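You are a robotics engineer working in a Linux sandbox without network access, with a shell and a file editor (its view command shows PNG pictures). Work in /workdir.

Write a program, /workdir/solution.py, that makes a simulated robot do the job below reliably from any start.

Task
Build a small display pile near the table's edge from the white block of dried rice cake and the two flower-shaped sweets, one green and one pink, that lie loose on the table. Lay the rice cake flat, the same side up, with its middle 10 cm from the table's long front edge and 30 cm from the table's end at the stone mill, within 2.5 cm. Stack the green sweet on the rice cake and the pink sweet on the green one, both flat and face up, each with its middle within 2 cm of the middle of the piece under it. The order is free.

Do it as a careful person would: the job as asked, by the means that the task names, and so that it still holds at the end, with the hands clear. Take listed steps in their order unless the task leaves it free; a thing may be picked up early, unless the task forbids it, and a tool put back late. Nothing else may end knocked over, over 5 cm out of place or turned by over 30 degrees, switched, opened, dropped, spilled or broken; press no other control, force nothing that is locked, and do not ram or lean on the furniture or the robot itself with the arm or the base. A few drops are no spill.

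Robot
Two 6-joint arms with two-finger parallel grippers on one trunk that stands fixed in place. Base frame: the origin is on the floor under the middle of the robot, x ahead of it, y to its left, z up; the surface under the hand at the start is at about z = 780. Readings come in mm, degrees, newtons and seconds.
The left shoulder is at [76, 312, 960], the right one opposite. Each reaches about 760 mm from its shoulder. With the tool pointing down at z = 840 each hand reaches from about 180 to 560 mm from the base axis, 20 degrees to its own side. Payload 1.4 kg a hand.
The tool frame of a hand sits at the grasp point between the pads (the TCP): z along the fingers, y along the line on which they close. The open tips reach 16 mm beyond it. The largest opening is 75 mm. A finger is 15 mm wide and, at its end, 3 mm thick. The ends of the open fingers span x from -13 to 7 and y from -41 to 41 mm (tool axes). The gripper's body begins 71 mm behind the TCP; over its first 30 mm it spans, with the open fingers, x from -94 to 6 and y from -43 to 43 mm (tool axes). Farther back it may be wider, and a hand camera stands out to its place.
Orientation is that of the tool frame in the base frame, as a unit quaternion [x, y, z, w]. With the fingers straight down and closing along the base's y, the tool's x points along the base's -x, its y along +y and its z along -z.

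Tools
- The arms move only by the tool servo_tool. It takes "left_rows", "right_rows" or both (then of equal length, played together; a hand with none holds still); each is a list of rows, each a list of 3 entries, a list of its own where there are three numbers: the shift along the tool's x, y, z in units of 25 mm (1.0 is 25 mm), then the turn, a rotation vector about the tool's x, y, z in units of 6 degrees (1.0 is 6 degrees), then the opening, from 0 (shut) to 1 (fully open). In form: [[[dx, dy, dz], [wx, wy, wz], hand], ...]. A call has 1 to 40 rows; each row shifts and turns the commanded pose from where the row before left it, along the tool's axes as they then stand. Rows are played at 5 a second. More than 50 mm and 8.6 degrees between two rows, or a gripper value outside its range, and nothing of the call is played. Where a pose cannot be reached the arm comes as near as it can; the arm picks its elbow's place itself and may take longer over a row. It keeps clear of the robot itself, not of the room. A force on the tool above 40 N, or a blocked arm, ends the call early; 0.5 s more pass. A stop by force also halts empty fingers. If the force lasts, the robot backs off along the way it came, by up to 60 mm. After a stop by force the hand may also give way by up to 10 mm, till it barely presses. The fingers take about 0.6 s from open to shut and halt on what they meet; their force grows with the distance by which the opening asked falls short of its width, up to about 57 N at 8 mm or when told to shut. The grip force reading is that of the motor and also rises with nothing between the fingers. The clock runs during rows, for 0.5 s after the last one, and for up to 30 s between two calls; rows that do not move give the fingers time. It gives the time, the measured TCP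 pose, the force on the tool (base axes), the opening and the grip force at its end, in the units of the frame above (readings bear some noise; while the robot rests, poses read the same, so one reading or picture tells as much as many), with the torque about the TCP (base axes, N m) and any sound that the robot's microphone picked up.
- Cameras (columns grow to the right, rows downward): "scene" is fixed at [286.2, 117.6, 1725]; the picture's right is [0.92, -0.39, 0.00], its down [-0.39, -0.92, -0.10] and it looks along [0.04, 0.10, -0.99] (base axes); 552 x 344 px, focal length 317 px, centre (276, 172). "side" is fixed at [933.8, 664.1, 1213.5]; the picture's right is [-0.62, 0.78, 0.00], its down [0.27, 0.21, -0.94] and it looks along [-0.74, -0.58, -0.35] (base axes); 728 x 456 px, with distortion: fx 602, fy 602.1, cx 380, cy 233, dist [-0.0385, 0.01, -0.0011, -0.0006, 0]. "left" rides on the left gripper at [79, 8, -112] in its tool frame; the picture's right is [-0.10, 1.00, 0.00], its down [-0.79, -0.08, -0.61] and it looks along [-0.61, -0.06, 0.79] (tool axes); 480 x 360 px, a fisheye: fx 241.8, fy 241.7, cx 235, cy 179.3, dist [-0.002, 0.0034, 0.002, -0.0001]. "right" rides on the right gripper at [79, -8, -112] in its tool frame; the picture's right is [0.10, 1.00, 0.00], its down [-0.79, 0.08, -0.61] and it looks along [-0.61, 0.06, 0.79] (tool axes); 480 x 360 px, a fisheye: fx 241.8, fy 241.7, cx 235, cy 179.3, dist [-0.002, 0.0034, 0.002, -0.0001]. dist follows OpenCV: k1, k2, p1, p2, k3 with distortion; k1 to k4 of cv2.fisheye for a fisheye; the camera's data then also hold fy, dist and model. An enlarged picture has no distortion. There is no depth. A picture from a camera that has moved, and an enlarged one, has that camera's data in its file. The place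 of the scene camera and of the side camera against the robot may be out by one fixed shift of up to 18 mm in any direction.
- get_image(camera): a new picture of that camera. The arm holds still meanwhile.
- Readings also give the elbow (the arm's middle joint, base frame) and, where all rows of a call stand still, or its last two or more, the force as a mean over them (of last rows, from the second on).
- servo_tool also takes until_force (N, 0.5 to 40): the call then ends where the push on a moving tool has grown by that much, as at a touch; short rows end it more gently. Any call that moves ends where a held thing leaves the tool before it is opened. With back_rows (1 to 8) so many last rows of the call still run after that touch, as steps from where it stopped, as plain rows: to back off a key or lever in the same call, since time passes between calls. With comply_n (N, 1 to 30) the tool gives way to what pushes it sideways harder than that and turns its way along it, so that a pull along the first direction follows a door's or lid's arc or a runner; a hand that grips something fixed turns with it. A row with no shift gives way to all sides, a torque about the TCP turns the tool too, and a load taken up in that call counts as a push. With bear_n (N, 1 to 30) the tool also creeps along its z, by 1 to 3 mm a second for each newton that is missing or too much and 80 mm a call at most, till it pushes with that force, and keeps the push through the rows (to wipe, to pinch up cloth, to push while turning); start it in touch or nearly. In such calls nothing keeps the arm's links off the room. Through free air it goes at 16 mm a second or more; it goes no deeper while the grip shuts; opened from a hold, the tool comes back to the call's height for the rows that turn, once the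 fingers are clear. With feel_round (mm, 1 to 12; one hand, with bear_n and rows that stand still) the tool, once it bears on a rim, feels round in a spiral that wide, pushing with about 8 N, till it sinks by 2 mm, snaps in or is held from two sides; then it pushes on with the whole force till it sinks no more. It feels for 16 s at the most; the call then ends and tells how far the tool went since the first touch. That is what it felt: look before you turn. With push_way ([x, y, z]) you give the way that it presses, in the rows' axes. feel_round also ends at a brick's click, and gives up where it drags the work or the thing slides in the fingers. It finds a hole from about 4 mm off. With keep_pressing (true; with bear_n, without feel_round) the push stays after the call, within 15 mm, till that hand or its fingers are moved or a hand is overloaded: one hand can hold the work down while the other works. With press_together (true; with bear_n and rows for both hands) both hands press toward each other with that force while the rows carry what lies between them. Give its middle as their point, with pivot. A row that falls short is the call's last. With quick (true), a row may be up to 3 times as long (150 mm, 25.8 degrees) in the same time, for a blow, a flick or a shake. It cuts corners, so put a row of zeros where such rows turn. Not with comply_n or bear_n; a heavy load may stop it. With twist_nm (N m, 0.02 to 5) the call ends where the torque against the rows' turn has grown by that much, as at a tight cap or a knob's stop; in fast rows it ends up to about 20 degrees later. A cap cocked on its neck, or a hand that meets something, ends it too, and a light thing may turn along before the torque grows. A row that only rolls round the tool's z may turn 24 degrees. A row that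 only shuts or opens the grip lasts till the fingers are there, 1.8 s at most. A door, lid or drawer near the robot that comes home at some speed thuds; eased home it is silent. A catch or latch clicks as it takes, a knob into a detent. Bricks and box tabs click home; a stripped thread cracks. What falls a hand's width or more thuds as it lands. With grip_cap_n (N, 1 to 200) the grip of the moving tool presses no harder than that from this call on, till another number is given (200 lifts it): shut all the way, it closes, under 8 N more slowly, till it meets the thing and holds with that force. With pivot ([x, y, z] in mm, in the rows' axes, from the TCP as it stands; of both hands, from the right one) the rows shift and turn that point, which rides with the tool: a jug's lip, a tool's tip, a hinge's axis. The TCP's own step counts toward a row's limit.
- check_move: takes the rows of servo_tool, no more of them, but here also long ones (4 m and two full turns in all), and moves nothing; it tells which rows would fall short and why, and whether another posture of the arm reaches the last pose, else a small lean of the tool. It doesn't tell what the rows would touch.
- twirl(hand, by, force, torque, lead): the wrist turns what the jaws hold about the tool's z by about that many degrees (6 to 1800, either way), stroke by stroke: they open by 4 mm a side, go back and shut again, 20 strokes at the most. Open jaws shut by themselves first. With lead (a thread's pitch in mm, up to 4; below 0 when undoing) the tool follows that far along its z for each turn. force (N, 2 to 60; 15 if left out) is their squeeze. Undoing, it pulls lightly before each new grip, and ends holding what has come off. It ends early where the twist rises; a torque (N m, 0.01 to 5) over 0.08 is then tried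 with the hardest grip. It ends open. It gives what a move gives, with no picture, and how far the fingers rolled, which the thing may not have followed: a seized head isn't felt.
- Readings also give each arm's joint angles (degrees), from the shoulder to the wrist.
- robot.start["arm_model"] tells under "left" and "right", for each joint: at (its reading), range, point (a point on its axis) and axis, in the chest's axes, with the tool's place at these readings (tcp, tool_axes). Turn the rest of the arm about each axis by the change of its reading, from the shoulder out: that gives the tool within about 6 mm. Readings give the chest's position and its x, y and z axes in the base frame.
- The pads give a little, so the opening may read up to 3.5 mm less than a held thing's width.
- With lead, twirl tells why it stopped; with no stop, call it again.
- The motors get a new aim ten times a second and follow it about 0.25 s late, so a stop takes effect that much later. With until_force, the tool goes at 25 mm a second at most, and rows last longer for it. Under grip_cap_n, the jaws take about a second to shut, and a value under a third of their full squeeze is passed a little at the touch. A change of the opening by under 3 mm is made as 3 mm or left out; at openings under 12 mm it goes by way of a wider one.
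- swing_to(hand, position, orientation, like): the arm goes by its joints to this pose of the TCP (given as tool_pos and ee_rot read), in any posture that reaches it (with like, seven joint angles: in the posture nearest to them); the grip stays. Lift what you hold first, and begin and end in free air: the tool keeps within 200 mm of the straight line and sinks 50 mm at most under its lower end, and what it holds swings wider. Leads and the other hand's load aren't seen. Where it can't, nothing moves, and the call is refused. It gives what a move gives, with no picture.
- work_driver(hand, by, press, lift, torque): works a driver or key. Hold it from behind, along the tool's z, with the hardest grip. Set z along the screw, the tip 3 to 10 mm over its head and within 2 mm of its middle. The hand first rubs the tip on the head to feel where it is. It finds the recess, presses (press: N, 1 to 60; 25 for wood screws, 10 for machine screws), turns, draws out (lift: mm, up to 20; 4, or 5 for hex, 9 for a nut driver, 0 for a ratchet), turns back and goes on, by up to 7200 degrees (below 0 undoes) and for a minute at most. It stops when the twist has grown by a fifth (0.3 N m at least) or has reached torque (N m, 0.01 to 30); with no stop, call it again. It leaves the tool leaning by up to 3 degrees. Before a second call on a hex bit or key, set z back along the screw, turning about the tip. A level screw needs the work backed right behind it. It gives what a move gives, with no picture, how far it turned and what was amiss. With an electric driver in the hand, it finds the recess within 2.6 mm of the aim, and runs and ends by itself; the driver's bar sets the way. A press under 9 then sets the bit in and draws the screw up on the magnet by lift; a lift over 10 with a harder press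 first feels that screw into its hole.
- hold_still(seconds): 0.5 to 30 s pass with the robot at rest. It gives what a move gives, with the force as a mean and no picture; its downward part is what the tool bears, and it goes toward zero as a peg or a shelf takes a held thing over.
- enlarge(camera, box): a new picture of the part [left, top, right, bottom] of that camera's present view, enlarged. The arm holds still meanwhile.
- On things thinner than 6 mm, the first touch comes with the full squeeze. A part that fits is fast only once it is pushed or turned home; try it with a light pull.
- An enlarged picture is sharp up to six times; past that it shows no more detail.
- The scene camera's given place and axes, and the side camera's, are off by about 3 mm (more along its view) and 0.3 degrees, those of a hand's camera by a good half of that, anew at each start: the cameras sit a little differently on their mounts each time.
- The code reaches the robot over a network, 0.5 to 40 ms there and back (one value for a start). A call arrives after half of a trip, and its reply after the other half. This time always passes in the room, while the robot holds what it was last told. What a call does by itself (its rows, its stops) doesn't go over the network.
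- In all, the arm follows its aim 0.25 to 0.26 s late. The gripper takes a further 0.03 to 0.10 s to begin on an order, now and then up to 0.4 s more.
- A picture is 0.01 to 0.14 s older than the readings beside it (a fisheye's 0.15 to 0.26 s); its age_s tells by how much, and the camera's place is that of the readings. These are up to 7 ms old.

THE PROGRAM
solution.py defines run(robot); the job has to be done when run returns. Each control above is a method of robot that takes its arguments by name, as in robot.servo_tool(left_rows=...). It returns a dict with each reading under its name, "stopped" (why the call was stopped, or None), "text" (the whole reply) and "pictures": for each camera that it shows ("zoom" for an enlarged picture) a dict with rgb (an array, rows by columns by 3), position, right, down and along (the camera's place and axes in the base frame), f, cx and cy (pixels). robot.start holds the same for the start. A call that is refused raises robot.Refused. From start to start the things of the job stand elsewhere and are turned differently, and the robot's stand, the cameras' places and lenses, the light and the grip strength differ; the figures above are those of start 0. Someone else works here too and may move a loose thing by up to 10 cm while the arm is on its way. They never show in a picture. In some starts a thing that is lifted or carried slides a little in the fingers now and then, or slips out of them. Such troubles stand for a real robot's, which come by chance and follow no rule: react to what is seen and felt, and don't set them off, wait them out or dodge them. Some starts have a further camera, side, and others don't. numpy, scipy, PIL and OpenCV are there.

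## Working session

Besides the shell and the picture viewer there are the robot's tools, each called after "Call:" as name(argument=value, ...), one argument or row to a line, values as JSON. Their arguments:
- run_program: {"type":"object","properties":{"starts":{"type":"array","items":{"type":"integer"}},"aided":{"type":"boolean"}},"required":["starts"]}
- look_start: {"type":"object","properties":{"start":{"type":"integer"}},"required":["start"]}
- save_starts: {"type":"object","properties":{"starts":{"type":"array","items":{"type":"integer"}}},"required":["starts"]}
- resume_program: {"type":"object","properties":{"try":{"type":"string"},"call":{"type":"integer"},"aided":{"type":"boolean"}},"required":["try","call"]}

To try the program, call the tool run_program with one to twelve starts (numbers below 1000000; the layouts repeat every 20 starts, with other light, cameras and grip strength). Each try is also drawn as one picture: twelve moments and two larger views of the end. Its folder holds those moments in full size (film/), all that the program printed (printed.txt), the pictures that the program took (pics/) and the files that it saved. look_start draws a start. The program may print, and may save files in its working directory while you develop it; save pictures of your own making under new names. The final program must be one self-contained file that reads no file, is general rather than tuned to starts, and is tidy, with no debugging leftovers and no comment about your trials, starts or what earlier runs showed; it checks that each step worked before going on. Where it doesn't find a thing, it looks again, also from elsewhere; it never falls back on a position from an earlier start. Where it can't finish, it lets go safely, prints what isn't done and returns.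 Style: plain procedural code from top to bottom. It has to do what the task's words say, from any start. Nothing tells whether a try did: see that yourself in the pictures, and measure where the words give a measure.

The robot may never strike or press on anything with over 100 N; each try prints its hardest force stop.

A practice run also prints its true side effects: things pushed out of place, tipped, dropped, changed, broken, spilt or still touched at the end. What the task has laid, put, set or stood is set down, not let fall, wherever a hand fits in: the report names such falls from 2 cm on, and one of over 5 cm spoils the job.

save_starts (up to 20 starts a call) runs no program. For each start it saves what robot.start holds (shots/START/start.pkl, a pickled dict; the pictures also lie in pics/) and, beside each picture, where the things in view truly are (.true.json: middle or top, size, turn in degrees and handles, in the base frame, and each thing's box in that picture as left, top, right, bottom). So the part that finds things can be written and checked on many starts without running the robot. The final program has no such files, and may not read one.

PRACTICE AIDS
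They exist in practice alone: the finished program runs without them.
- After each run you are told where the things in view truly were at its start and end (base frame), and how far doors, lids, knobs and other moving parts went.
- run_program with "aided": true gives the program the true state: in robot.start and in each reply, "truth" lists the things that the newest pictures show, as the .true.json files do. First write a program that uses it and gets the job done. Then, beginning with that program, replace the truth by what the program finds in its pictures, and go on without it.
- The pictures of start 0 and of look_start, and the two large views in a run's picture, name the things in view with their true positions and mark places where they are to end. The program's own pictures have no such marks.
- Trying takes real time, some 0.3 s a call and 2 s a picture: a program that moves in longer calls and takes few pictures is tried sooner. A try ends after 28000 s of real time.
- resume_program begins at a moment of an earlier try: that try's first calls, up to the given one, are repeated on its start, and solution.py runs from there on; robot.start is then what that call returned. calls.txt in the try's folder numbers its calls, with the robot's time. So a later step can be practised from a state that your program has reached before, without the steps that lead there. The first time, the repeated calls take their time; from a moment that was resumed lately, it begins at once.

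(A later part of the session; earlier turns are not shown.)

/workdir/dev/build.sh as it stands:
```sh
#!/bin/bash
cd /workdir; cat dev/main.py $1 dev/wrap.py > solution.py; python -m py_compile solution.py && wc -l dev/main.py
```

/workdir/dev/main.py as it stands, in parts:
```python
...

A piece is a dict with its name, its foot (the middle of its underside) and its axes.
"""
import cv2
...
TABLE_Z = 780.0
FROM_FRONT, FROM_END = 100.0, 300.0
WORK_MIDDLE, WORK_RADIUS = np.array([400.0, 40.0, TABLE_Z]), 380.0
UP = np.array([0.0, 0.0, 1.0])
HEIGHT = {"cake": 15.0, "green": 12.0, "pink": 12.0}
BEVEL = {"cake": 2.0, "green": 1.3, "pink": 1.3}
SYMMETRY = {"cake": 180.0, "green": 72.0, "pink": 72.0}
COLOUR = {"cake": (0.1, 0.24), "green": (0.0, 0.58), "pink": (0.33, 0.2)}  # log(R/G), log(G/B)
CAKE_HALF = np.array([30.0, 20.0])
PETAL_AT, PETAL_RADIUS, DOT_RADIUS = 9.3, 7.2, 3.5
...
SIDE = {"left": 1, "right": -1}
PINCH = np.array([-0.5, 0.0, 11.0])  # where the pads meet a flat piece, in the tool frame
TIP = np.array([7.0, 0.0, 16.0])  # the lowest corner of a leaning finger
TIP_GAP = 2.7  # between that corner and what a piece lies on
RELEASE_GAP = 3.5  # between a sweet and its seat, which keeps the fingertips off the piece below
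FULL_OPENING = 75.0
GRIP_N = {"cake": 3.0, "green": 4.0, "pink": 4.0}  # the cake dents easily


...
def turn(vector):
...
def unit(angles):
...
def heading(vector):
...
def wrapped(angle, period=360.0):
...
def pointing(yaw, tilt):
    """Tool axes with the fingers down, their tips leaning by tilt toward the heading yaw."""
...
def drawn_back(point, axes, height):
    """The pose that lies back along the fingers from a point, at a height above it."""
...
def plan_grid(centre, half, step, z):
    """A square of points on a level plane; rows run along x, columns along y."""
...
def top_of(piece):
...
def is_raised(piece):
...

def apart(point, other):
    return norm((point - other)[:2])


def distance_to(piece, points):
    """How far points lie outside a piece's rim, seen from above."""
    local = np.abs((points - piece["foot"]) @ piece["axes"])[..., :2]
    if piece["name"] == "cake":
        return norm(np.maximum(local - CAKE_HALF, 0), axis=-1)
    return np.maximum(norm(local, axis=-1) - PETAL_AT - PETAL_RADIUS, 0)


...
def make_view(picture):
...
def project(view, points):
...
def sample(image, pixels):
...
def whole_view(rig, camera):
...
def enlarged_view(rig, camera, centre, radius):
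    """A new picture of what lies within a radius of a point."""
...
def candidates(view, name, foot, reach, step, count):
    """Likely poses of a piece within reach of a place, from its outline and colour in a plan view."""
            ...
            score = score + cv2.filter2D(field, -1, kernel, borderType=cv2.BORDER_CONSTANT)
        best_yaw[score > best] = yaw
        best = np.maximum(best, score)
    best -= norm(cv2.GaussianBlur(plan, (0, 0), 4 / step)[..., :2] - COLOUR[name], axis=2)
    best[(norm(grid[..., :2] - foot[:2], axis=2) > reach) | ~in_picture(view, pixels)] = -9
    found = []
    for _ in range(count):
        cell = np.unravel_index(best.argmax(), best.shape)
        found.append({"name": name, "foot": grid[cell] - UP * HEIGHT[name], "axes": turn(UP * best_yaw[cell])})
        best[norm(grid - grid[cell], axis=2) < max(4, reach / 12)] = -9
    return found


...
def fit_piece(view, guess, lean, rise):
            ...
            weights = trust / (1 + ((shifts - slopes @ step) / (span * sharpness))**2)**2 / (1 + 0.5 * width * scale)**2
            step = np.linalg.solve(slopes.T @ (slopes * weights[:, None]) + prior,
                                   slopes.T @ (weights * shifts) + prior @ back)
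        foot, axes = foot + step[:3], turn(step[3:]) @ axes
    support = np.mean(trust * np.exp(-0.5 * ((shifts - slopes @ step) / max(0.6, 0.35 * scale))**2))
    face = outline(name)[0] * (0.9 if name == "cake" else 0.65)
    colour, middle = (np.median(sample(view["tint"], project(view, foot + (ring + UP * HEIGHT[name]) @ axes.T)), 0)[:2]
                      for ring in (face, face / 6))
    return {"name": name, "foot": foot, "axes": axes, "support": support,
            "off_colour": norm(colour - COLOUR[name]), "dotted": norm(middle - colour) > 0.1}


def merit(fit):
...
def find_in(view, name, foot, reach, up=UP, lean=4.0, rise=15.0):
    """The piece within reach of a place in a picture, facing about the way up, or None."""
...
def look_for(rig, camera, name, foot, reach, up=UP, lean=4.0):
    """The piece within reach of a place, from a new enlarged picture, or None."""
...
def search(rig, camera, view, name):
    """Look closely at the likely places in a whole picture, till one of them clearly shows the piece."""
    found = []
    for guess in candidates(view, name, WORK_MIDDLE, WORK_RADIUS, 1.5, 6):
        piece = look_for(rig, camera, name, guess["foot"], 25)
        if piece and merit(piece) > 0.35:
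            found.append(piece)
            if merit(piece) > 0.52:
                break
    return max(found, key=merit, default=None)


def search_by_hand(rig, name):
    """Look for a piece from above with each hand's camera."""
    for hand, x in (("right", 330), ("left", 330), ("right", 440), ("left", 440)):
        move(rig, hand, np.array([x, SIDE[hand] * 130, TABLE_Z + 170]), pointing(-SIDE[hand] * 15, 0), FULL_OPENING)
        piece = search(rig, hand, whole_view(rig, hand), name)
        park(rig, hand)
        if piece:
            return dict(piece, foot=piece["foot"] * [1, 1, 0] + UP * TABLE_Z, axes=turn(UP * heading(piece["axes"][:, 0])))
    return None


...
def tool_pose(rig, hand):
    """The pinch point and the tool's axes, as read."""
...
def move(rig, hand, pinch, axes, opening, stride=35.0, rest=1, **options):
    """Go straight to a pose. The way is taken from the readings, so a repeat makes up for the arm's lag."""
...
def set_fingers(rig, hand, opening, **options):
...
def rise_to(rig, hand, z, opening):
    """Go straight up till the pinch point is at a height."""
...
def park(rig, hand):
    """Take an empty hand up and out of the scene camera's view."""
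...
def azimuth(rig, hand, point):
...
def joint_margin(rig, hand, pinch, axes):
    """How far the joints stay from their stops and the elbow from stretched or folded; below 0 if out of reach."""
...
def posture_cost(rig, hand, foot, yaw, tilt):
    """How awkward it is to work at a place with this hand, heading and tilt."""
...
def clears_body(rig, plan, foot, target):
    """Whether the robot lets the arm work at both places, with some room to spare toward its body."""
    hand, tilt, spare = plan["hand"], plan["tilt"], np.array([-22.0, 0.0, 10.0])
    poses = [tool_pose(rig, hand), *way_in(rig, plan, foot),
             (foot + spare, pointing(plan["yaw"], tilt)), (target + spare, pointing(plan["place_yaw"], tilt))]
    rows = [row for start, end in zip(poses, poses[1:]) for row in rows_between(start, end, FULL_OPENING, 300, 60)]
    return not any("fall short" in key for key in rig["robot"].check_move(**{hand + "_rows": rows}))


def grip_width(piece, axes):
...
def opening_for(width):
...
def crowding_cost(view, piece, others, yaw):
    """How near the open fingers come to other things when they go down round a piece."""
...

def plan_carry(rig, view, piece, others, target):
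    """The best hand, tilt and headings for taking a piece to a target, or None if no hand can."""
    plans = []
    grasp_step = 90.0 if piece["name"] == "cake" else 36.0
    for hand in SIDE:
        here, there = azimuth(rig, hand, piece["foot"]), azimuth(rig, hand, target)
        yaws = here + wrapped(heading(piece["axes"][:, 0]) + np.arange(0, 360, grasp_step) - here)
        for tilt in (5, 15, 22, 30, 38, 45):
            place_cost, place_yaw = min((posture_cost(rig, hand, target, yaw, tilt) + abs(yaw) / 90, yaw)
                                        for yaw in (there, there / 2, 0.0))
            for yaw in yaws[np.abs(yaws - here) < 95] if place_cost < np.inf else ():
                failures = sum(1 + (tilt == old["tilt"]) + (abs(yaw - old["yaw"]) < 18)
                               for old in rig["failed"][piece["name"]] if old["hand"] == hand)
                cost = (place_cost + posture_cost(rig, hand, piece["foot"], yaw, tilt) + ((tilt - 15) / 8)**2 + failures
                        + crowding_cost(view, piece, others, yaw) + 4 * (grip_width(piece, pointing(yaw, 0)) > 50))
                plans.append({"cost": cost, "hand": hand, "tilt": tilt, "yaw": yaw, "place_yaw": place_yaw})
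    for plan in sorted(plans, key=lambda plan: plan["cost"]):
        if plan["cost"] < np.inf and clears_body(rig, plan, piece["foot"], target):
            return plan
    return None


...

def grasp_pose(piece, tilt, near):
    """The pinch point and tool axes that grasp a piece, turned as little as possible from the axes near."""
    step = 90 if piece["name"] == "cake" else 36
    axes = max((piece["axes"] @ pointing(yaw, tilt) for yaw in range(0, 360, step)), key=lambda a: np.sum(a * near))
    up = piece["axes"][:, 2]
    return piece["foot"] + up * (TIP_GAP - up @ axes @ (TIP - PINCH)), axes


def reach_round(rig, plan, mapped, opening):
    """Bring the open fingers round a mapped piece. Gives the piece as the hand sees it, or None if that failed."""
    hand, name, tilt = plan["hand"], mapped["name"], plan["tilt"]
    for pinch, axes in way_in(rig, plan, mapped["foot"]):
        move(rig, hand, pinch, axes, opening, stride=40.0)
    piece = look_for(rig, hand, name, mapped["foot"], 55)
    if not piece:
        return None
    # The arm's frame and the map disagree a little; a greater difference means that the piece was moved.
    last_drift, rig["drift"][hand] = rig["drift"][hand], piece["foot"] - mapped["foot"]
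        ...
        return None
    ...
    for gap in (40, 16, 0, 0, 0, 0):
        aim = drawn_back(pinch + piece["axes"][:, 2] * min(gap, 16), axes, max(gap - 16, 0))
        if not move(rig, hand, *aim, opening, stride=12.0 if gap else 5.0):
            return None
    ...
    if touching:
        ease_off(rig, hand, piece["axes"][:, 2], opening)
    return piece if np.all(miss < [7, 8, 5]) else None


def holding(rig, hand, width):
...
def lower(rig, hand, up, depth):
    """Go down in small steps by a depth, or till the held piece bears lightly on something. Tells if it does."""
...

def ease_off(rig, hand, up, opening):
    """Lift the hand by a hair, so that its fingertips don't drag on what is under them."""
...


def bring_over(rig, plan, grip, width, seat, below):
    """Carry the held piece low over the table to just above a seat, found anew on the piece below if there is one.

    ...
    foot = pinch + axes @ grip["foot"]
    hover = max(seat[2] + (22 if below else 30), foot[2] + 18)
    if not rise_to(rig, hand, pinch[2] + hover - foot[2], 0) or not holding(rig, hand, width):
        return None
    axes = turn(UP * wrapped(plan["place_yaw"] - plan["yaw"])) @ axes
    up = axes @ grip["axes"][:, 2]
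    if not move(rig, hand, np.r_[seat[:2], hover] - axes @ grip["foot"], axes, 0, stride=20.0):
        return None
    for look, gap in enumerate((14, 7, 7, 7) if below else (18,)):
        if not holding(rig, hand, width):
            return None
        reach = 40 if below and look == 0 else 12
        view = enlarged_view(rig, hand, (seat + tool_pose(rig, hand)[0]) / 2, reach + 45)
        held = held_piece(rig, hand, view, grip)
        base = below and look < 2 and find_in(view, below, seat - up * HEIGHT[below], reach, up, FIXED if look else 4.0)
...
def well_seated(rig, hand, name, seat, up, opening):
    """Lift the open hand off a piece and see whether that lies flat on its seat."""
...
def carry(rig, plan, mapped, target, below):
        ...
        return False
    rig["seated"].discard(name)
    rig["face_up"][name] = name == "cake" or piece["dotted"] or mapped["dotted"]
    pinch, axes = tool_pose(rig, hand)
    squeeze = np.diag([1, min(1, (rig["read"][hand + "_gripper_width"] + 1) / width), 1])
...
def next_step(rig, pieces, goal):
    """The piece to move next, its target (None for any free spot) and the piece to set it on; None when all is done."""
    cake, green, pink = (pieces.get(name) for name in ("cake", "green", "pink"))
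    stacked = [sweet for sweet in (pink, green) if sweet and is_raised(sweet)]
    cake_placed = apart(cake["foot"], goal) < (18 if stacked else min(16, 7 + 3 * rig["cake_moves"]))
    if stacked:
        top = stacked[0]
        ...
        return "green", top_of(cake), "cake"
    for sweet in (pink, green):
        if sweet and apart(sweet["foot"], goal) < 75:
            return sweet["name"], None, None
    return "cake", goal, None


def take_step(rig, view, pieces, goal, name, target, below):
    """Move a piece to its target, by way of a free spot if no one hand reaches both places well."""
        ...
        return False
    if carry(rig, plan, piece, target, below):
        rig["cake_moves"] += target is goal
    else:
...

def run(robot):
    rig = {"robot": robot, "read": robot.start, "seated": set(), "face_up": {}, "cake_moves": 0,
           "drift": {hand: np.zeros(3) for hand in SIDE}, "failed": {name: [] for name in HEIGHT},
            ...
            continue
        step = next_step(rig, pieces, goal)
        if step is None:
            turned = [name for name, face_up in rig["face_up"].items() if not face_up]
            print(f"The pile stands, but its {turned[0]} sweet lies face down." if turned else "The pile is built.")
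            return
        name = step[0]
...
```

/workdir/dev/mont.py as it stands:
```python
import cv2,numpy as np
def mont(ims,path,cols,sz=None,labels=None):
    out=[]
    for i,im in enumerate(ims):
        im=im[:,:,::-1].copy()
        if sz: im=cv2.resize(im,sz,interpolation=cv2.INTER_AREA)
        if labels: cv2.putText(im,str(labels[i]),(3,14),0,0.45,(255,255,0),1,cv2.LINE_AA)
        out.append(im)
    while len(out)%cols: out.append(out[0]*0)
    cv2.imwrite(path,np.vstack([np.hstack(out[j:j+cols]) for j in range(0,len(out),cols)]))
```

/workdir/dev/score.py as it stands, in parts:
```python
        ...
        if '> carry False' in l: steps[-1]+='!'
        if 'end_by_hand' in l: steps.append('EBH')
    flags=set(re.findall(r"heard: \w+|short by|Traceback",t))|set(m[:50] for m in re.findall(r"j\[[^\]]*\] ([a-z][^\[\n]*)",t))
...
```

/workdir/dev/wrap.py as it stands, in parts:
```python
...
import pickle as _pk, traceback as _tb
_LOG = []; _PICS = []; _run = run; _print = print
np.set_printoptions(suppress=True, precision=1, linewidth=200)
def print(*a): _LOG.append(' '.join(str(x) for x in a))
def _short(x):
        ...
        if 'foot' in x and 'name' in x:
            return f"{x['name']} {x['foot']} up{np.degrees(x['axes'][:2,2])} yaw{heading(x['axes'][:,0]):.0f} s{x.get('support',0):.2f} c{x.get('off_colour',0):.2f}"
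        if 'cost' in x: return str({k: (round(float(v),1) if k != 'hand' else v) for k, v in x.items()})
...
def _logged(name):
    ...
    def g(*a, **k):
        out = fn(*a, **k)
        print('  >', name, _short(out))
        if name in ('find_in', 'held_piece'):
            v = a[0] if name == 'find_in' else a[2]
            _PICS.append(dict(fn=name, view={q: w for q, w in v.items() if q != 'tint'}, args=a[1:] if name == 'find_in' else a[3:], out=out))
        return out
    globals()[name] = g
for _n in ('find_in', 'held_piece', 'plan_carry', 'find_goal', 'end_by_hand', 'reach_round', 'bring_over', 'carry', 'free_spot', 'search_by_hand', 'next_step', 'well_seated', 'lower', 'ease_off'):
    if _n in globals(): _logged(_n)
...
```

```bash
cd /workdir && cp dev/main.py dev/main_018.py && cat > dev/edit1.py <<'E'
import re
s=open('/workdir/dev/main_018.py').read()
def rep(a,b,n=1):
    global s
    assert s.count(a)==n,(a,s.count(a))
    s=s.replace(a,b)
def func(name,new):
    global s
    m=re.search(r'^def '+name+r'\(.*?(?=^\n\n(?:def |# ))',s,re.S|re.M)
    assert m,name
    s=s[:m.start()]+new.strip('\n')+'\n'+s[m.end():]

rep('''A piece is a dict with its name, its foot (the middle of its underside) and its axes.
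''','''A piece is a dict with its name, its axes and its foot. Its z axis points out of the flat side that
is seen, and its foot is the middle of the other side. A sweet's face is known by its yellow dot.
''')
rep('''CAKE_HALF =''','''DOT_COLOUR = np.array([0.21, 0.84])
CAKE_HALF =''')
rep('''FULL_OPENING = 75.0
''','''FULL_OPENING = 75.0
TILTS = (-30, -15, -5, 5, 15, 22, 30, 38, 45)
''')
rep('''def apart(point, other):''','''def is_tipped(piece):
    return piece["axes"][2, 2] < np.cos(np.radians(18))


def lies_right(piece):
    return piece["name"] == "cake" or piece["dotted"] and not is_tipped(piece)


def apart(point, other):''')
func('distance_to','''
def distance_to(piece, points):
    """How far points lie outside a piece's rim, seen from above."""
    if piece["name"] == "cake":
        return norm(np.maximum(np.abs((points - piece["foot"]) @ piece["axes"])[..., :2] - CAKE_HALF, 0), axis=-1)
    return np.maximum(norm((points - piece["foot"])[..., :2], axis=-1) - PETAL_AT - PETAL_RADIUS, 0)
''')
rep('''        found.append({"name": name, "foot": grid[cell] - UP * HEIGHT[name], "axes": turn(UP * best_yaw[cell])})
''','''        found.append({"name": name, "foot": grid[cell] - UP * HEIGHT[name], "axes": turn(UP * best_yaw[cell]),
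                      "likeness": best[cell]})
''')
rep('''    return {"name": name, "foot": foot, "axes": axes, "support": support,
            "off_colour": norm(colour - COLOUR[name]), "dotted": norm(middle - colour) > 0.1}
''','''    dot = DOT_COLOUR - COLOUR[name]
    return {"name": name, "foot": foot, "axes": axes, "support": support, "off_colour": norm(colour - COLOUR[name]),
            "dotted": (middle - colour) @ dot > 0.45 * dot @ dot}
''')
rep('''        if piece and merit(piece) > 0.35:''','''        if piece and merit(piece) > 0.35 and lies_right(piece):''')
func('search_by_hand','''
def laid_on_table(piece):
    return dict(piece, foot=np.r_[piece["foot"][:2], TABLE_Z], axes=turn(UP * heading(piece["axes"][:, 0])))


def search_by_hand(rig, name):
    """Look for a piece from above with each hand's camera."""
    for hand, x, tilt in (("right", 330, 0), ("left", 330, 0), ("right", 440, 15), ("left", 440, 15)):
        place = np.array([x, SIDE[hand] * 130, TABLE_Z + 170])
        move(rig, hand, place, pointing(-SIDE[hand] * 15, tilt), FULL_OPENING)
        piece = search(rig, hand, whole_view(rig, hand), name)
        park(rig, hand)
        if piece:
            return laid_on_table(piece)
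    return None


def find_at_any_slant(view, name, place):
    """The sweet near a place in a hand's picture, however it lies, or None."""
    middle = top_of(candidates(view, name, place + UP * 8, 50, 0.7, 1)[0]) - UP * 3
    sight = (view["position"] - middle) / norm(view["position"] - middle)
    ups = [UP] + [turn(unit(way) * slope) @ UP for slope in (38, 65, 90) for way in range(0, 360, 30)]
    fits = [find_in(view, name, middle - up * 6, 22, up, 8.0) for up in ups if up @ sight > 0.4]
    return max((fit for fit in fits if fit and fit["support"] > 0.68), key=lambda fit: fit["support"], default=None)


def inspect(rig, name, place):
    """Look at a sweet from one side after another, till it is clear how it lies."""
    for hand in sorted(SIDE, key=lambda hand: -SIDE[hand] * place[1]):
        sweet = None
        for swing in (0, -55, 55):
            pose = drawn_back(place, pointing(azimuth(rig, hand, place) + swing, 22), 90)
            if not sweet and joint_margin(rig, hand, *pose) > 3:
                move(rig, hand, *pose, FULL_OPENING)
                sweet = find_at_any_slant(enlarged_view(rig, hand, place + UP * 20, 75), name, place)
        park(rig, hand)
        if sweet:
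            return sweet
    return None


def check_sweets(rig, view, pieces, goal):
    """Inspect a sweet that the scene camera leaves in doubt, as after a fall, and mend the map."""
    for name in ("pink", "green"):
        sweet = pieces.get(name)
        if not sweet:
            hint = candidates(view, name, WORK_MIDDLE, WORK_RADIUS, 1.5, 1)[0]
            if hint["likeness"] > 0 and -100 < hint["foot"][0] - goal[0] < 170:
                sweet = inspect(rig, name, hint["foot"])
                sweet = laid_on_table(sweet) if sweet and lies_right(sweet) else sweet
        elif name not in rig["seated"] and (sweet["support"] < 0.75 or distance_to(pieces["cake"], sweet["foot"]) < 20):
            seen = inspect(rig, name, sweet["foot"])
            sweet = seen if seen and not lies_right(seen) else sweet
        if sweet:
            pieces[name] = sweet
            if is_raised(sweet) or not lies_right(sweet):
                return
''')
rep('''(target + spare, pointing(plan["place_yaw"], tilt))]''','''(target + spare, pointing(plan["place_yaw"], plan["place_tilt"]))]''')
func('plan_carry','''
def holds(piece):
    """The ways to take a piece and lay it face up: the hand's heading, its tilt before and after, and a cost."""
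    up = piece["axes"][:, 2]
    if is_tipped(piece):
        yaws = heading(up) + np.array([0, 180])
    else:
        yaws = heading(piece["axes"][:, 0]) + np.arange(0, 360, GRASP_STEP[piece["name"]])
    if lies_right(piece):
        return [(yaw, tilt, tilt, ((tilt - 15) / 8)**2) for yaw in yaws for tilt in TILTS if tilt > 0]
    ways = []
    for yaw in yaws:
        slope = np.degrees(np.arctan2(-up @ unit(yaw), up[2]))
        for tilt in (tilt for tilt in TILTS[1:] if abs(tilt + CAMERA_TILT - slope) < 82):
            for place_tilt in TILTS:
                left = abs(wrapped(slope + 180 * (not piece["dotted"]) + place_tilt - tilt))
                cost = (max(0, left - 20) / 10)**2 + ((tilt - 15) / 15)**2 + ((place_tilt - 10) / 15)**2
                ways.append((yaw, tilt, place_tilt, cost))
    return ways


def lift_for(piece, others, target):
    """How high a piece is lifted to pass over what lies in its way; a pile at the target is seen to later."""
    way = np.linspace(piece["foot"], target, 40)
    tops = [top_of(other)[2] for other in others
            if distance_to(other, way).min() < 55 and distance_to(other, target) > 0]
    bottom = TABLE_Z if is_tipped(piece) else piece["foot"][2]
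    return max(tops + [bottom]) - bottom + 16 + apart(piece["foot"], target) / 35


def plan_carry(rig, view, piece, others, target):
    """The best hand, headings and tilts for taking a piece to a target, or None if no hand can."""
    plans, foot = [], piece["foot"]
    nudge = piece["name"] == "cake" and apart(foot, target) < 45
    for hand in SIDE:
        here, there = azimuth(rig, hand, foot), azimuth(rig, hand, target)
        placings = {tilt: min((posture_cost(rig, hand, target, yaw, tilt) + abs(yaw) / 90, yaw)
                              for yaw in (there, there / 2, 0.0)) for tilt in TILTS}
        for yaw, tilt, place_tilt, cost in holds(piece):
            yaw = here + wrapped(yaw - here)
            place_cost, place_yaw = placings[place_tilt]
            if abs(yaw - here) > 100 or place_cost == np.inf:
                continue
            cost += place_cost + posture_cost(rig, hand, foot, yaw, tilt) + crowding_cost(view, piece, others, yaw)
            cost += 4 * (grip_width(piece, pointing(yaw, 0)) > 50)
            cost += sum(1 + (tilt == old["tilt"]) + (abs(yaw - old["yaw"]) < 18)
                        for old in rig["failed"][piece["name"]] if old["hand"] == hand)
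            plans.append({"cost": cost, "hand": hand, "yaw": yaw, "tilt": tilt,
                          "place_yaw": yaw if nudge else place_yaw, "place_tilt": place_tilt})
    for plan in sorted(plans, key=lambda plan: plan["cost"]):
        if plan["cost"] < np.inf and clears_body(rig, plan, foot, target):
            return dict(plan, lift=lift_for(piece, others, target))
    return None
''')
rep('''SYMMETRY = {"cake": 180.0, "green": 72.0, "pink": 72.0}
''','''SYMMETRY = {"cake": 180, "green": 72, "pink": 72}
GRASP_STEP = {"cake": 90, "green": 36, "pink": 36}
''')
rep('''FULL_OPENING = 75.0
''','''CAMERA_TILT = 33.0  # between the fingers and the hand camera's sight of the pinch point
FULL_OPENING = 75.0
''')
func('grasp_pose','''
def grasp_pose(piece, tilt, near):
    """The pinch point and tool axes that grasp a piece, turned as little as possible from the axes near."""
    up = piece["axes"][:, 2]
    if is_tipped(piece):
        axes = max((pointing(heading(up) + yaw, tilt) for yaw in (0, 180)), key=lambda a: np.sum(a * near))
        return piece["foot"] + up * (HEIGHT[piece["name"]] / 2 + 2) + UP * 3, axes
    axes = max((piece["axes"] @ pointing(yaw, tilt) for yaw in range(0, 360, GRASP_STEP[piece["name"]])),
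               key=lambda a: np.sum(a * near))
    return piece["foot"] + up * (TIP_GAP - up @ axes @ (TIP - PINCH)), axes
''')
rep('''    piece = look_for(rig, hand, name, mapped["foot"], 55)
''','''    piece = look_for(rig, hand, name, mapped["foot"], 55, mapped["axes"][:, 2])
''')
rep('''        aim = drawn_back(pinch + piece["axes"][:, 2] * min(gap, 16), axes, max(gap - 16, 0))
''','''        up = UP if is_tipped(piece) else piece["axes"][:, 2]
        aim = drawn_back(pinch + up * min(gap, 16), axes, max(gap - 16, 0))
''')
rep('''        ease_off(rig, hand, piece["axes"][:, 2], opening)''','''        ease_off(rig, hand, up, opening)''')
rep('''    hover = max(seat[2] + (22 if below else 30), foot[2] + 18)
    if not rise_to(rig, hand, pinch[2] + hover - foot[2], 0) or not holding(rig, hand, width):
        return None
    axes = turn(UP * wrapped(plan["place_yaw"] - plan["yaw"])) @ axes
    up = axes @ grip["axes"][:, 2]
    if not move(rig, hand, np.r_[seat[:2], hover] - axes @ grip["foot"], axes, 0, stride=20.0):
        return None
''','''    axes = turn(UP * wrapped(plan["place_yaw"] - plan["yaw"])) @ axes
    up, low = axes @ grip["axes"][:, 2], foot[2] + plan["lift"]
    stages = [np.r_[seat[:2], max(low, seat[2] + 22) if below else low]]
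    if below and apart(foot, seat) > 110:
        stages.insert(0, np.r_[(seat + (foot - seat) * 85 / apart(foot, seat))[:2], low])
    for stage in stages:
        aim = stage - axes @ grip["foot"]
        if not (rise_to(rig, hand, aim[2], 0) and holding(rig, hand, width) and move(rig, hand, aim, axes, 0, stride=20.0)):
            return None
''')
func('carry','''
def take_hold(rig, plan, mapped, width):
    """Shut the fingers gently on a mapped piece. Gives the piece as the hand saw it, or None if it isn't held."""
    piece = reach_round(rig, plan, mapped, opening_for(width))
    if not piece:
        return None
    set_fingers(rig, plan["hand"], 0, grip_cap_n=GRIP_N[piece["name"]])
    if holding(rig, plan["hand"], width):
        return piece
    set_fingers(rig, plan["hand"], opening_for(width))
    return None


def carry(rig, plan, mapped, target, below):
    """Take a piece to a mapped target and set it down there; where that fails, put it back. Tells if it worked."""
    hand, name = plan["hand"], mapped["name"]
    width = grip_width(mapped, pointing(plan["yaw"], 0))
    piece = take_hold(rig, plan, mapped, width)
    if not piece:
        return False
    pinch, axes = tool_pose(rig, hand)
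    squeeze = np.diag([1, min(1, (rig["read"][hand + "_gripper_width"] + 1) / width), 1])
    grip = {"name": name, "foot": (piece["foot"] - pinch) @ axes * [1, 0, 1], "axes": squeeze @ axes.T @ piece["axes"]}
    over = bring_over(rig, plan, grip, width, target + rig["drift"][hand], below)
    if not holding(rig, hand, width):
        return False
    if over:
        seat, up, gap = over
        if lower(rig, hand, up, gap - RELEASE_GAP if below else gap + 25) and below:
            ease_off(rig, hand, up, 0)
    else:
        rise_to(rig, hand, max(pinch[2] + 25, target[2] + 35), 0)
        move(rig, hand, np.r_[pinch[:2], tool_pose(rig, hand)[0][2]], axes, 0, stride=20.0)
        lower(rig, hand, UP, tool_pose(rig, hand)[0][2] - pinch[2] + 2)
    set_fingers(rig, hand, opening_for(width))
    if over and (name == "cake" or below and well_seated(rig, hand, name, seat, up, opening_for(width))):
        rig["seated"].add(name)
    return bool(over)


def turn_over(rig, plan, mapped, target):
    """Take a tipped sweet to a target, turn it toward face up and let it settle there. Tells if it was held."""
    hand, width = plan["hand"], grip_width(mapped, pointing(plan["yaw"], 0))
    if not take_hold(rig, plan, mapped, width):
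        return False
    z = tool_pose(rig, hand)[0][2]
    rise_to(rig, hand, z + plan["lift"] + 8, 0)
    for height in (plan["lift"] + 8, 22):
        move(rig, hand, np.r_[target[:2], z + height], pointing(plan["place_yaw"], plan["place_tilt"]), 0, stride=20.0)
        if not holding(rig, hand, width):
            return False
    lower(rig, hand, UP, 55)
    set_fingers(rig, hand, opening_for(width))
    return True
''')
rep('''    stacked = [sweet for sweet in (pink, green) if sweet and is_raised(sweet)]
    cake_placed = apart(cake["foot"], goal) < (18 if stacked else min(16, 7 + 3 * rig["cake_moves"]))
''','''    for sweet in (pink, green):
        if sweet and not lies_right(sweet):
            return sweet["name"], None, None
    stacked = [sweet for sweet in (pink, green) if sweet and is_raised(sweet)]
    tolerance = 16 if stacked else min(15, 5 + 3 * rig["cake_moves"])
    cake_placed = "cake" in rig["seated"] and apart(cake["foot"], goal) < tolerance
''')
rep('''    if carry(rig, plan, piece, target, below):
''','''    rig["seated"].discard(name)
    if carry(rig, plan, piece, target, below) if lies_right(piece) else turn_over(rig, plan, piece, target):
''')
rep(''' "face_up": {},''','')
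rep('''        step = next_step(rig, pieces, goal)
        if step is None:
            turned = [name for name, face_up in rig["face_up"].items() if not face_up]
            print(f"The pile stands, but its {turned[0]} sweet lies face down." if turned else "The pile is built.")
''','''        check_sweets(rig, view, pieces, goal)
        step = next_step(rig, pieces, goal)
        if step is None:
            print("The pile is built.")
''')
open('/workdir/dev/main.py','w').write(s)
E
python dev/edit1.py && sed -i "s/'lower', 'ease_off')/'lower', 'ease_off', 'inspect', 'find_at_any_slant', 'turn_over')/" dev/wrap.py && cat > dev/t17.py <<'E'
import sys,glob,re,time;sys.path.insert(0,'/workdir/dev')
from main import *
from fits import draw
from mont import mont
import pickle,json
np.set_printoptions(suppress=True,precision=2)
for d in sorted(glob.glob('/workdir/runs/016_start*'))+['/workdir/runs/017_start16','/workdir/runs/017_start25']:
    f=sorted(glob.glob(d+'/pics/*_scene.json'))[-1]
    pic=json.load(open(f)); pic['rgb']=cv2.imread(f[:-4]+'png')[...,::-1]
    w=make_view(pic)
    for name in ('pink','green'): print(d[-8:],name,[(c['foot'][:2].tolist(),round(float(c['likeness']),2)) for c in candidates(w,name,WORK_MIDDLE,WORK_RADIUS,1.5,3)])
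for s,kind,name,c,cake,e in pickle.load(open('/workdir/dev/lean.pkl','rb')):
    if kind=='scene': continue
    v=make_view(e['view']); t0=time.time()
    f=find_at_any_slant(v,name,np.r_[c[:2],780]+[12,-10,0])
    print(s,kind,c,round(time.time()-t0),f and (np.round(f['foot']+6*f['axes'][:,2]).tolist(),round(heading(f['axes'][:,2])),round(np.degrees(np.arccos(f['axes'][2,2]))),round(float(f['support']),2),int(f['dotted'])))
E
python dev/t17.py
```

```text
start218 pink [([294.5, 78.5], 0.67), ([561.5, 69.5], 0.2), ([251.0, 5.0], 0.06)]
start218 green [([294.5, 78.5], 0.38), ([329.0, -140.5], 0.29), ([563.0, 68.0], 0.08)]
start249 pink [([369.5, 77.0], 0.65), ([623.0, 68.0], 0.22), ([144.5, 173.0], 0.06)]
start249 green [([369.5, 77.0], 0.34), ([461.0, -115.0], 0.21), ([624.5, 68.0], 0.07)]
start436 pink [([363.5, 165.5], 0.46), ([629.0, 83.0], 0.25), ([314.0, -1.0], 0.06)]
start436 green [([395.0, -134.5], 0.42), ([363.5, 165.5], 0.34), ([632.0, 81.5], 0.09)]
_start61 pink [([350.0, -10.0], 0.56), ([575.0, 38.0], 0.2), ([569.0, 122.0], 0.12)]
_start61 green [([407.0, -203.5], 0.34), ([350.0, -10.0], 0.19), ([579.5, 36.5], 0.05)]
_start62 pink [([440.0, -25.0], 0.26), ([614.0, 68.0], 0.22), ([423.5, -158.5], 0.08)]
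_start62 green [([432.5, -107.5], 0.33), ([623.0, 63.5], 0.01), ([422.0, -158.5], -0.06)]
_start65 pink [([320.0, -187.0], 0.3), ([528.5, 32.0], 0.17), ([725.0, 39.5], 0.06)]
_start65 green [([336.5, -170.5], 0.23), ([531.5, 23.0], 0.01), ([549.5, -35.5], -0.03)]
_start16 pink [([389.0, -53.5], 0.32), ([309.5, 60.5], 0.15), ([141.5, 215.0], 0.12)]
_start16 green [([417.5, -121.0], 0.57), ([305.0, 48.5], -0.09), ([306.5, -28.0], -0.11)]
_start25 pink [([336.5, -157.0], 0.23), ([516.5, 36.5], 0.17), ([203.0, -254.5], 0.03)]
_start25 green [([336.5, -157.0], 0.22), ([524.0, 38.0], 0.01), ([542.0, -22.0], -0.09)]
61 hand25 [ 397. -210.  794.] 6 None
65 hand25 [ 302. -175.  810.] 5 None
218 hand25 [ 335. -131.  795.] 5 None
249 hand25 [ 457. -103.  796.] 6 None
436 hand55 [ 387. -138.  794.] 5 None
436 hand14 [ 387. -138.  794.] 5 ([388.0, -126.0, 796.0], -155, 37, 0.92, 1)
```

```bash
cd /workdir && cat > dev/t18.py <<'E'
import sys,glob,re,time;sys.path.insert(0,'/workdir/dev')
from main import *
from mont import mont
import pickle,json
np.set_printoptions(suppress=True,precision=2)
ims=[];lab=[]
for d in sorted(glob.glob('/workdir/runs/016_start*'))+['/workdir/runs/017_start16']:
    f=sorted(glob.glob(d+'/pics/*_scene.json'))[-1]
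    pic=json.load(open(f)); pic['rgb']=cv2.imread(f[:-4]+'png')[...,::-1]
    w=make_view(pic)
    L=[l for l in open(d+'/dbg.txt') if "get_image {'camera': 'scene'" in l][-1]
    T=[np.array([float(x) for x in m.split(',')]) for m in re.findall(r"array\(\[([^\]]*)\]",L)]
    for name,t in zip(('green','pink'),T[1:]):
        grid=plan_grid(t,110,1.5,792); px=project(w,grid)
        dist=norm(cv2.GaussianBlur(sample(w['tint'],px),(0,0),2)[...,:2]-COLOUR[name],axis=2)
        m=np.exp(-(dist/0.15)**2); m=cv2.GaussianBlur(m,(0,0),5)
        o=[]
        for k in range(2):
            c=np.unravel_index(m.argmax(),m.shape); o.append(((grid[c]-t)[:2].tolist(),round(float(m[c]),2))); m[norm(grid-grid[c],axis=2)<30]=0
        print(d[-8:],name,t,o)
    ims.append(sample(w['rgb'],project(w,plan_grid(T[0],130,0.8,792)))[::-1,::-1]);lab.append(d[-3:])
mont(ims,'/workdir/pics/a.png',4,(300,300),lab)
E
python dev/t18.py
```

```text
start218 green [ 335. -131.  795.] [([-6.5, -9.5], 0.54), ([20.5, -23.0], 0.01)]
start218 pink [301.  87. 786.] [([-5.0, -9.5], 0.67), ([-110.0, -110.0], 0.43)]
start249 green [ 457. -103.  796.] [([1.0, -12.5], 0.57), ([-29.0, -15.5], 0.01)]
start249 pink [366.  88. 786.] [([4.0, -12.5], 0.71), ([-57.5, -110.0], 0.34)]
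start436 green [ 387. -138.  794.] [([8.5, 2.5], 0.71), ([110.5, -9.5], 0.25)]
start436 pink [353. 159. 786.] [([-29.0, -63.5], 0.18), ([-30.5, -21.5], 0.16)]
_start61 green [ 397. -210.  794.] [([10.0, 7.0], 0.56), ([-17.0, 20.5], 0.01)]
_start61 pink [343. -20. 786.] [([5.5, 8.5], 0.79), ([-110.0, -30.5], 0.49)]
_start62 green [430. -94. 794.] [([-0.5, -14.0], 0.64), ([-14.0, -41.0], 0.01)]
_start62 pink [437. -12. 786.] [([4.0, -14.0], 0.73), ([-2.0, 16.0], 0.25)]
_start65 green [ 321. -164.  801.] [([16.0, -5.0], 0.53), ([68.5, -80.0], 0.22)]
_start65 pink [ 302. -175.  810.] [([-110.0, 110.5], 0.64), ([-98.0, 2.5], 0.59)]
_start16 green [ 422. -111.  801.] [([-3.5, -9.5], 0.74), ([-21.5, -33.5], 0.03)]
_start16 pink [394. -46. 794.] [([-3.5, -8.0], 0.49), ([-84.5, 110.5], 0.48)]
```

View /workdir/pics/a.png

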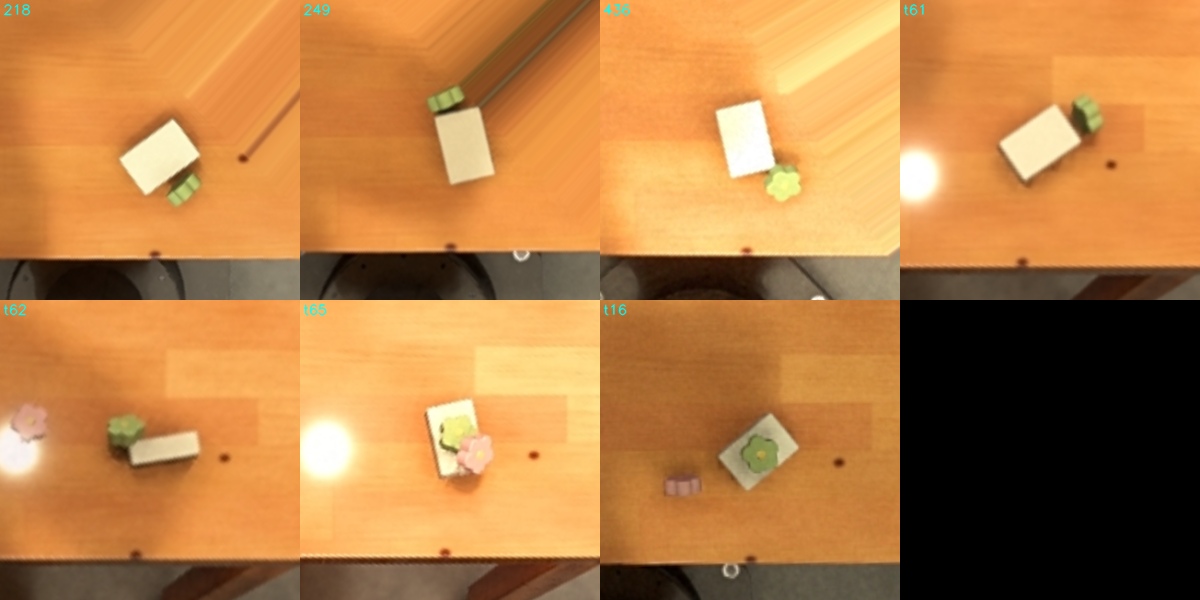

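```bash
cd /workdir && cat > dev/ed.py <<'E'
import re
P='/workdir/dev/main.py'
s=open(P).read()
def rep(a,b,n=1):
    global s
    assert s.count(a)==n,(a,s.count(a))
    s=s.replace(a,b); open(P,'w').write(s)
def func(name,new):
    global s
    m=re.search(r'^def '+name+r'\(.*?(?=^\n\n(?:def |# )|\Z)',s,re.S|re.M)
    assert m,name
    s=s[:m.start()]+new.strip('\n')+'\n'+s[m.end():]; open(P,'w').write(s)
E
cd dev && python - <<'E'
from ed import *
func('check_sweets','''
def check_sweets(rig, view, pieces, goal):
    """Inspect a sweet that the scene camera leaves in doubt, as after a fall, and mend the map."""
    for name, other in (("pink", "green"), ("green", "pink")):
        sweet = pieces.get(name)
        if not sweet:
            hints = [hint["foot"] for hint in candidates(view, name, WORK_MIDDLE, WORK_RADIUS, 1.5, 4)
                     if hint["likeness"] > 0.1 and -FROM_FRONT < hint["foot"][0] - goal[0] < 170
                     and not (other in pieces and apart(hint["foot"], pieces[other]["foot"]) < 12)]
            seen = hints and inspect(rig, name, hints[0])
            sweet = laid_on_table(seen) if seen and lies_right(seen) else seen
        elif name not in rig["seated"] and (sweet["support"] < 0.75 or distance_to(pieces["cake"], sweet["foot"]) < 20):
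            seen = inspect(rig, name, sweet["foot"])
            sweet = seen if seen and not lies_right(seen) else sweet
        if sweet:
            pieces[name] = sweet
            if is_raised(sweet) or not lies_right(sweet):
                return
''')
E
cd .. && python - <<'E'
s=open('dev/score.py').read()
s=s.replace("        if 'end_by_hand' in l","        if '> inspect' in l: steps.append('[I '+('None' if 'inspect None' in l else re.search(r'up\\[[^\\]]*\\]',l).group(0).replace(' ','_')+re.search(r's0\\.\\d+',l).group(0))+']')\n        if '> turn_over' in l: steps[-1]+='T'+('!' if 'False' in l else '')\n        if 'end_by_hand' in l")
s=s.replace("""m=re.search(r"cost': ([\\d.]+), 'hand': '(\\w).*'tilt': (\\d+)",l);steps[-1]+=f':{m.group(2)}{m.group(3)}'""","""m=re.search(r"cost': ([\\d.]+), 'hand': '(\\w).*'tilt': (-?\\d+).*'place_tilt': (-?\\d+)",l);steps[-1]+=f':{m.group(2)}{m.group(3)}'+(f'>{m.group(4)}' if m.group(4)!=m.group(3) else '')""")
open('dev/score.py','w').write(s)
s=open('dev/wrap.py').read()
s=s.replace("c{x.get('off_colour',0):.2f}\"","c{x.get('off_colour',0):.2f} d{int(x.get('dotted',0))}\"")
s=s.replace("""        out = fn(*a, **k)
        print('  >', name, _short(out))
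        if name in ('find_in', 'held_piece'):
            v = a[0] if name == 'find_in' else a[2]
            _PICS.append(dict(fn=name, view={q: w for q, w in v.items() if q != 'tint'}, args=a[1:] if name == 'find_in' else a[3:], out=out))""","""        _STACK.append(name); out = fn(*a, **k); _STACK.pop()
        if _STACK[-1:] == ['find_at_any_slant']: return out
        print('  >', name, _short(out))
        if name in ('find_in', 'held_piece', 'find_at_any_slant'):
            v = a[0] if name != 'held_piece' else a[2]
            _PICS.append(dict(fn=name, view={q: w for q, w in v.items() if q != 'tint'}, args=a[1:] if name != 'held_piece' else a[3:], out=out))""")
s=s.replace("_LOG = [];","_STACK = []; _LOG = [];")
open('dev/wrap.py','w').write(s)
E
dev/build.sh dev/p_edge.py
```

```text
921 dev/main.py
```

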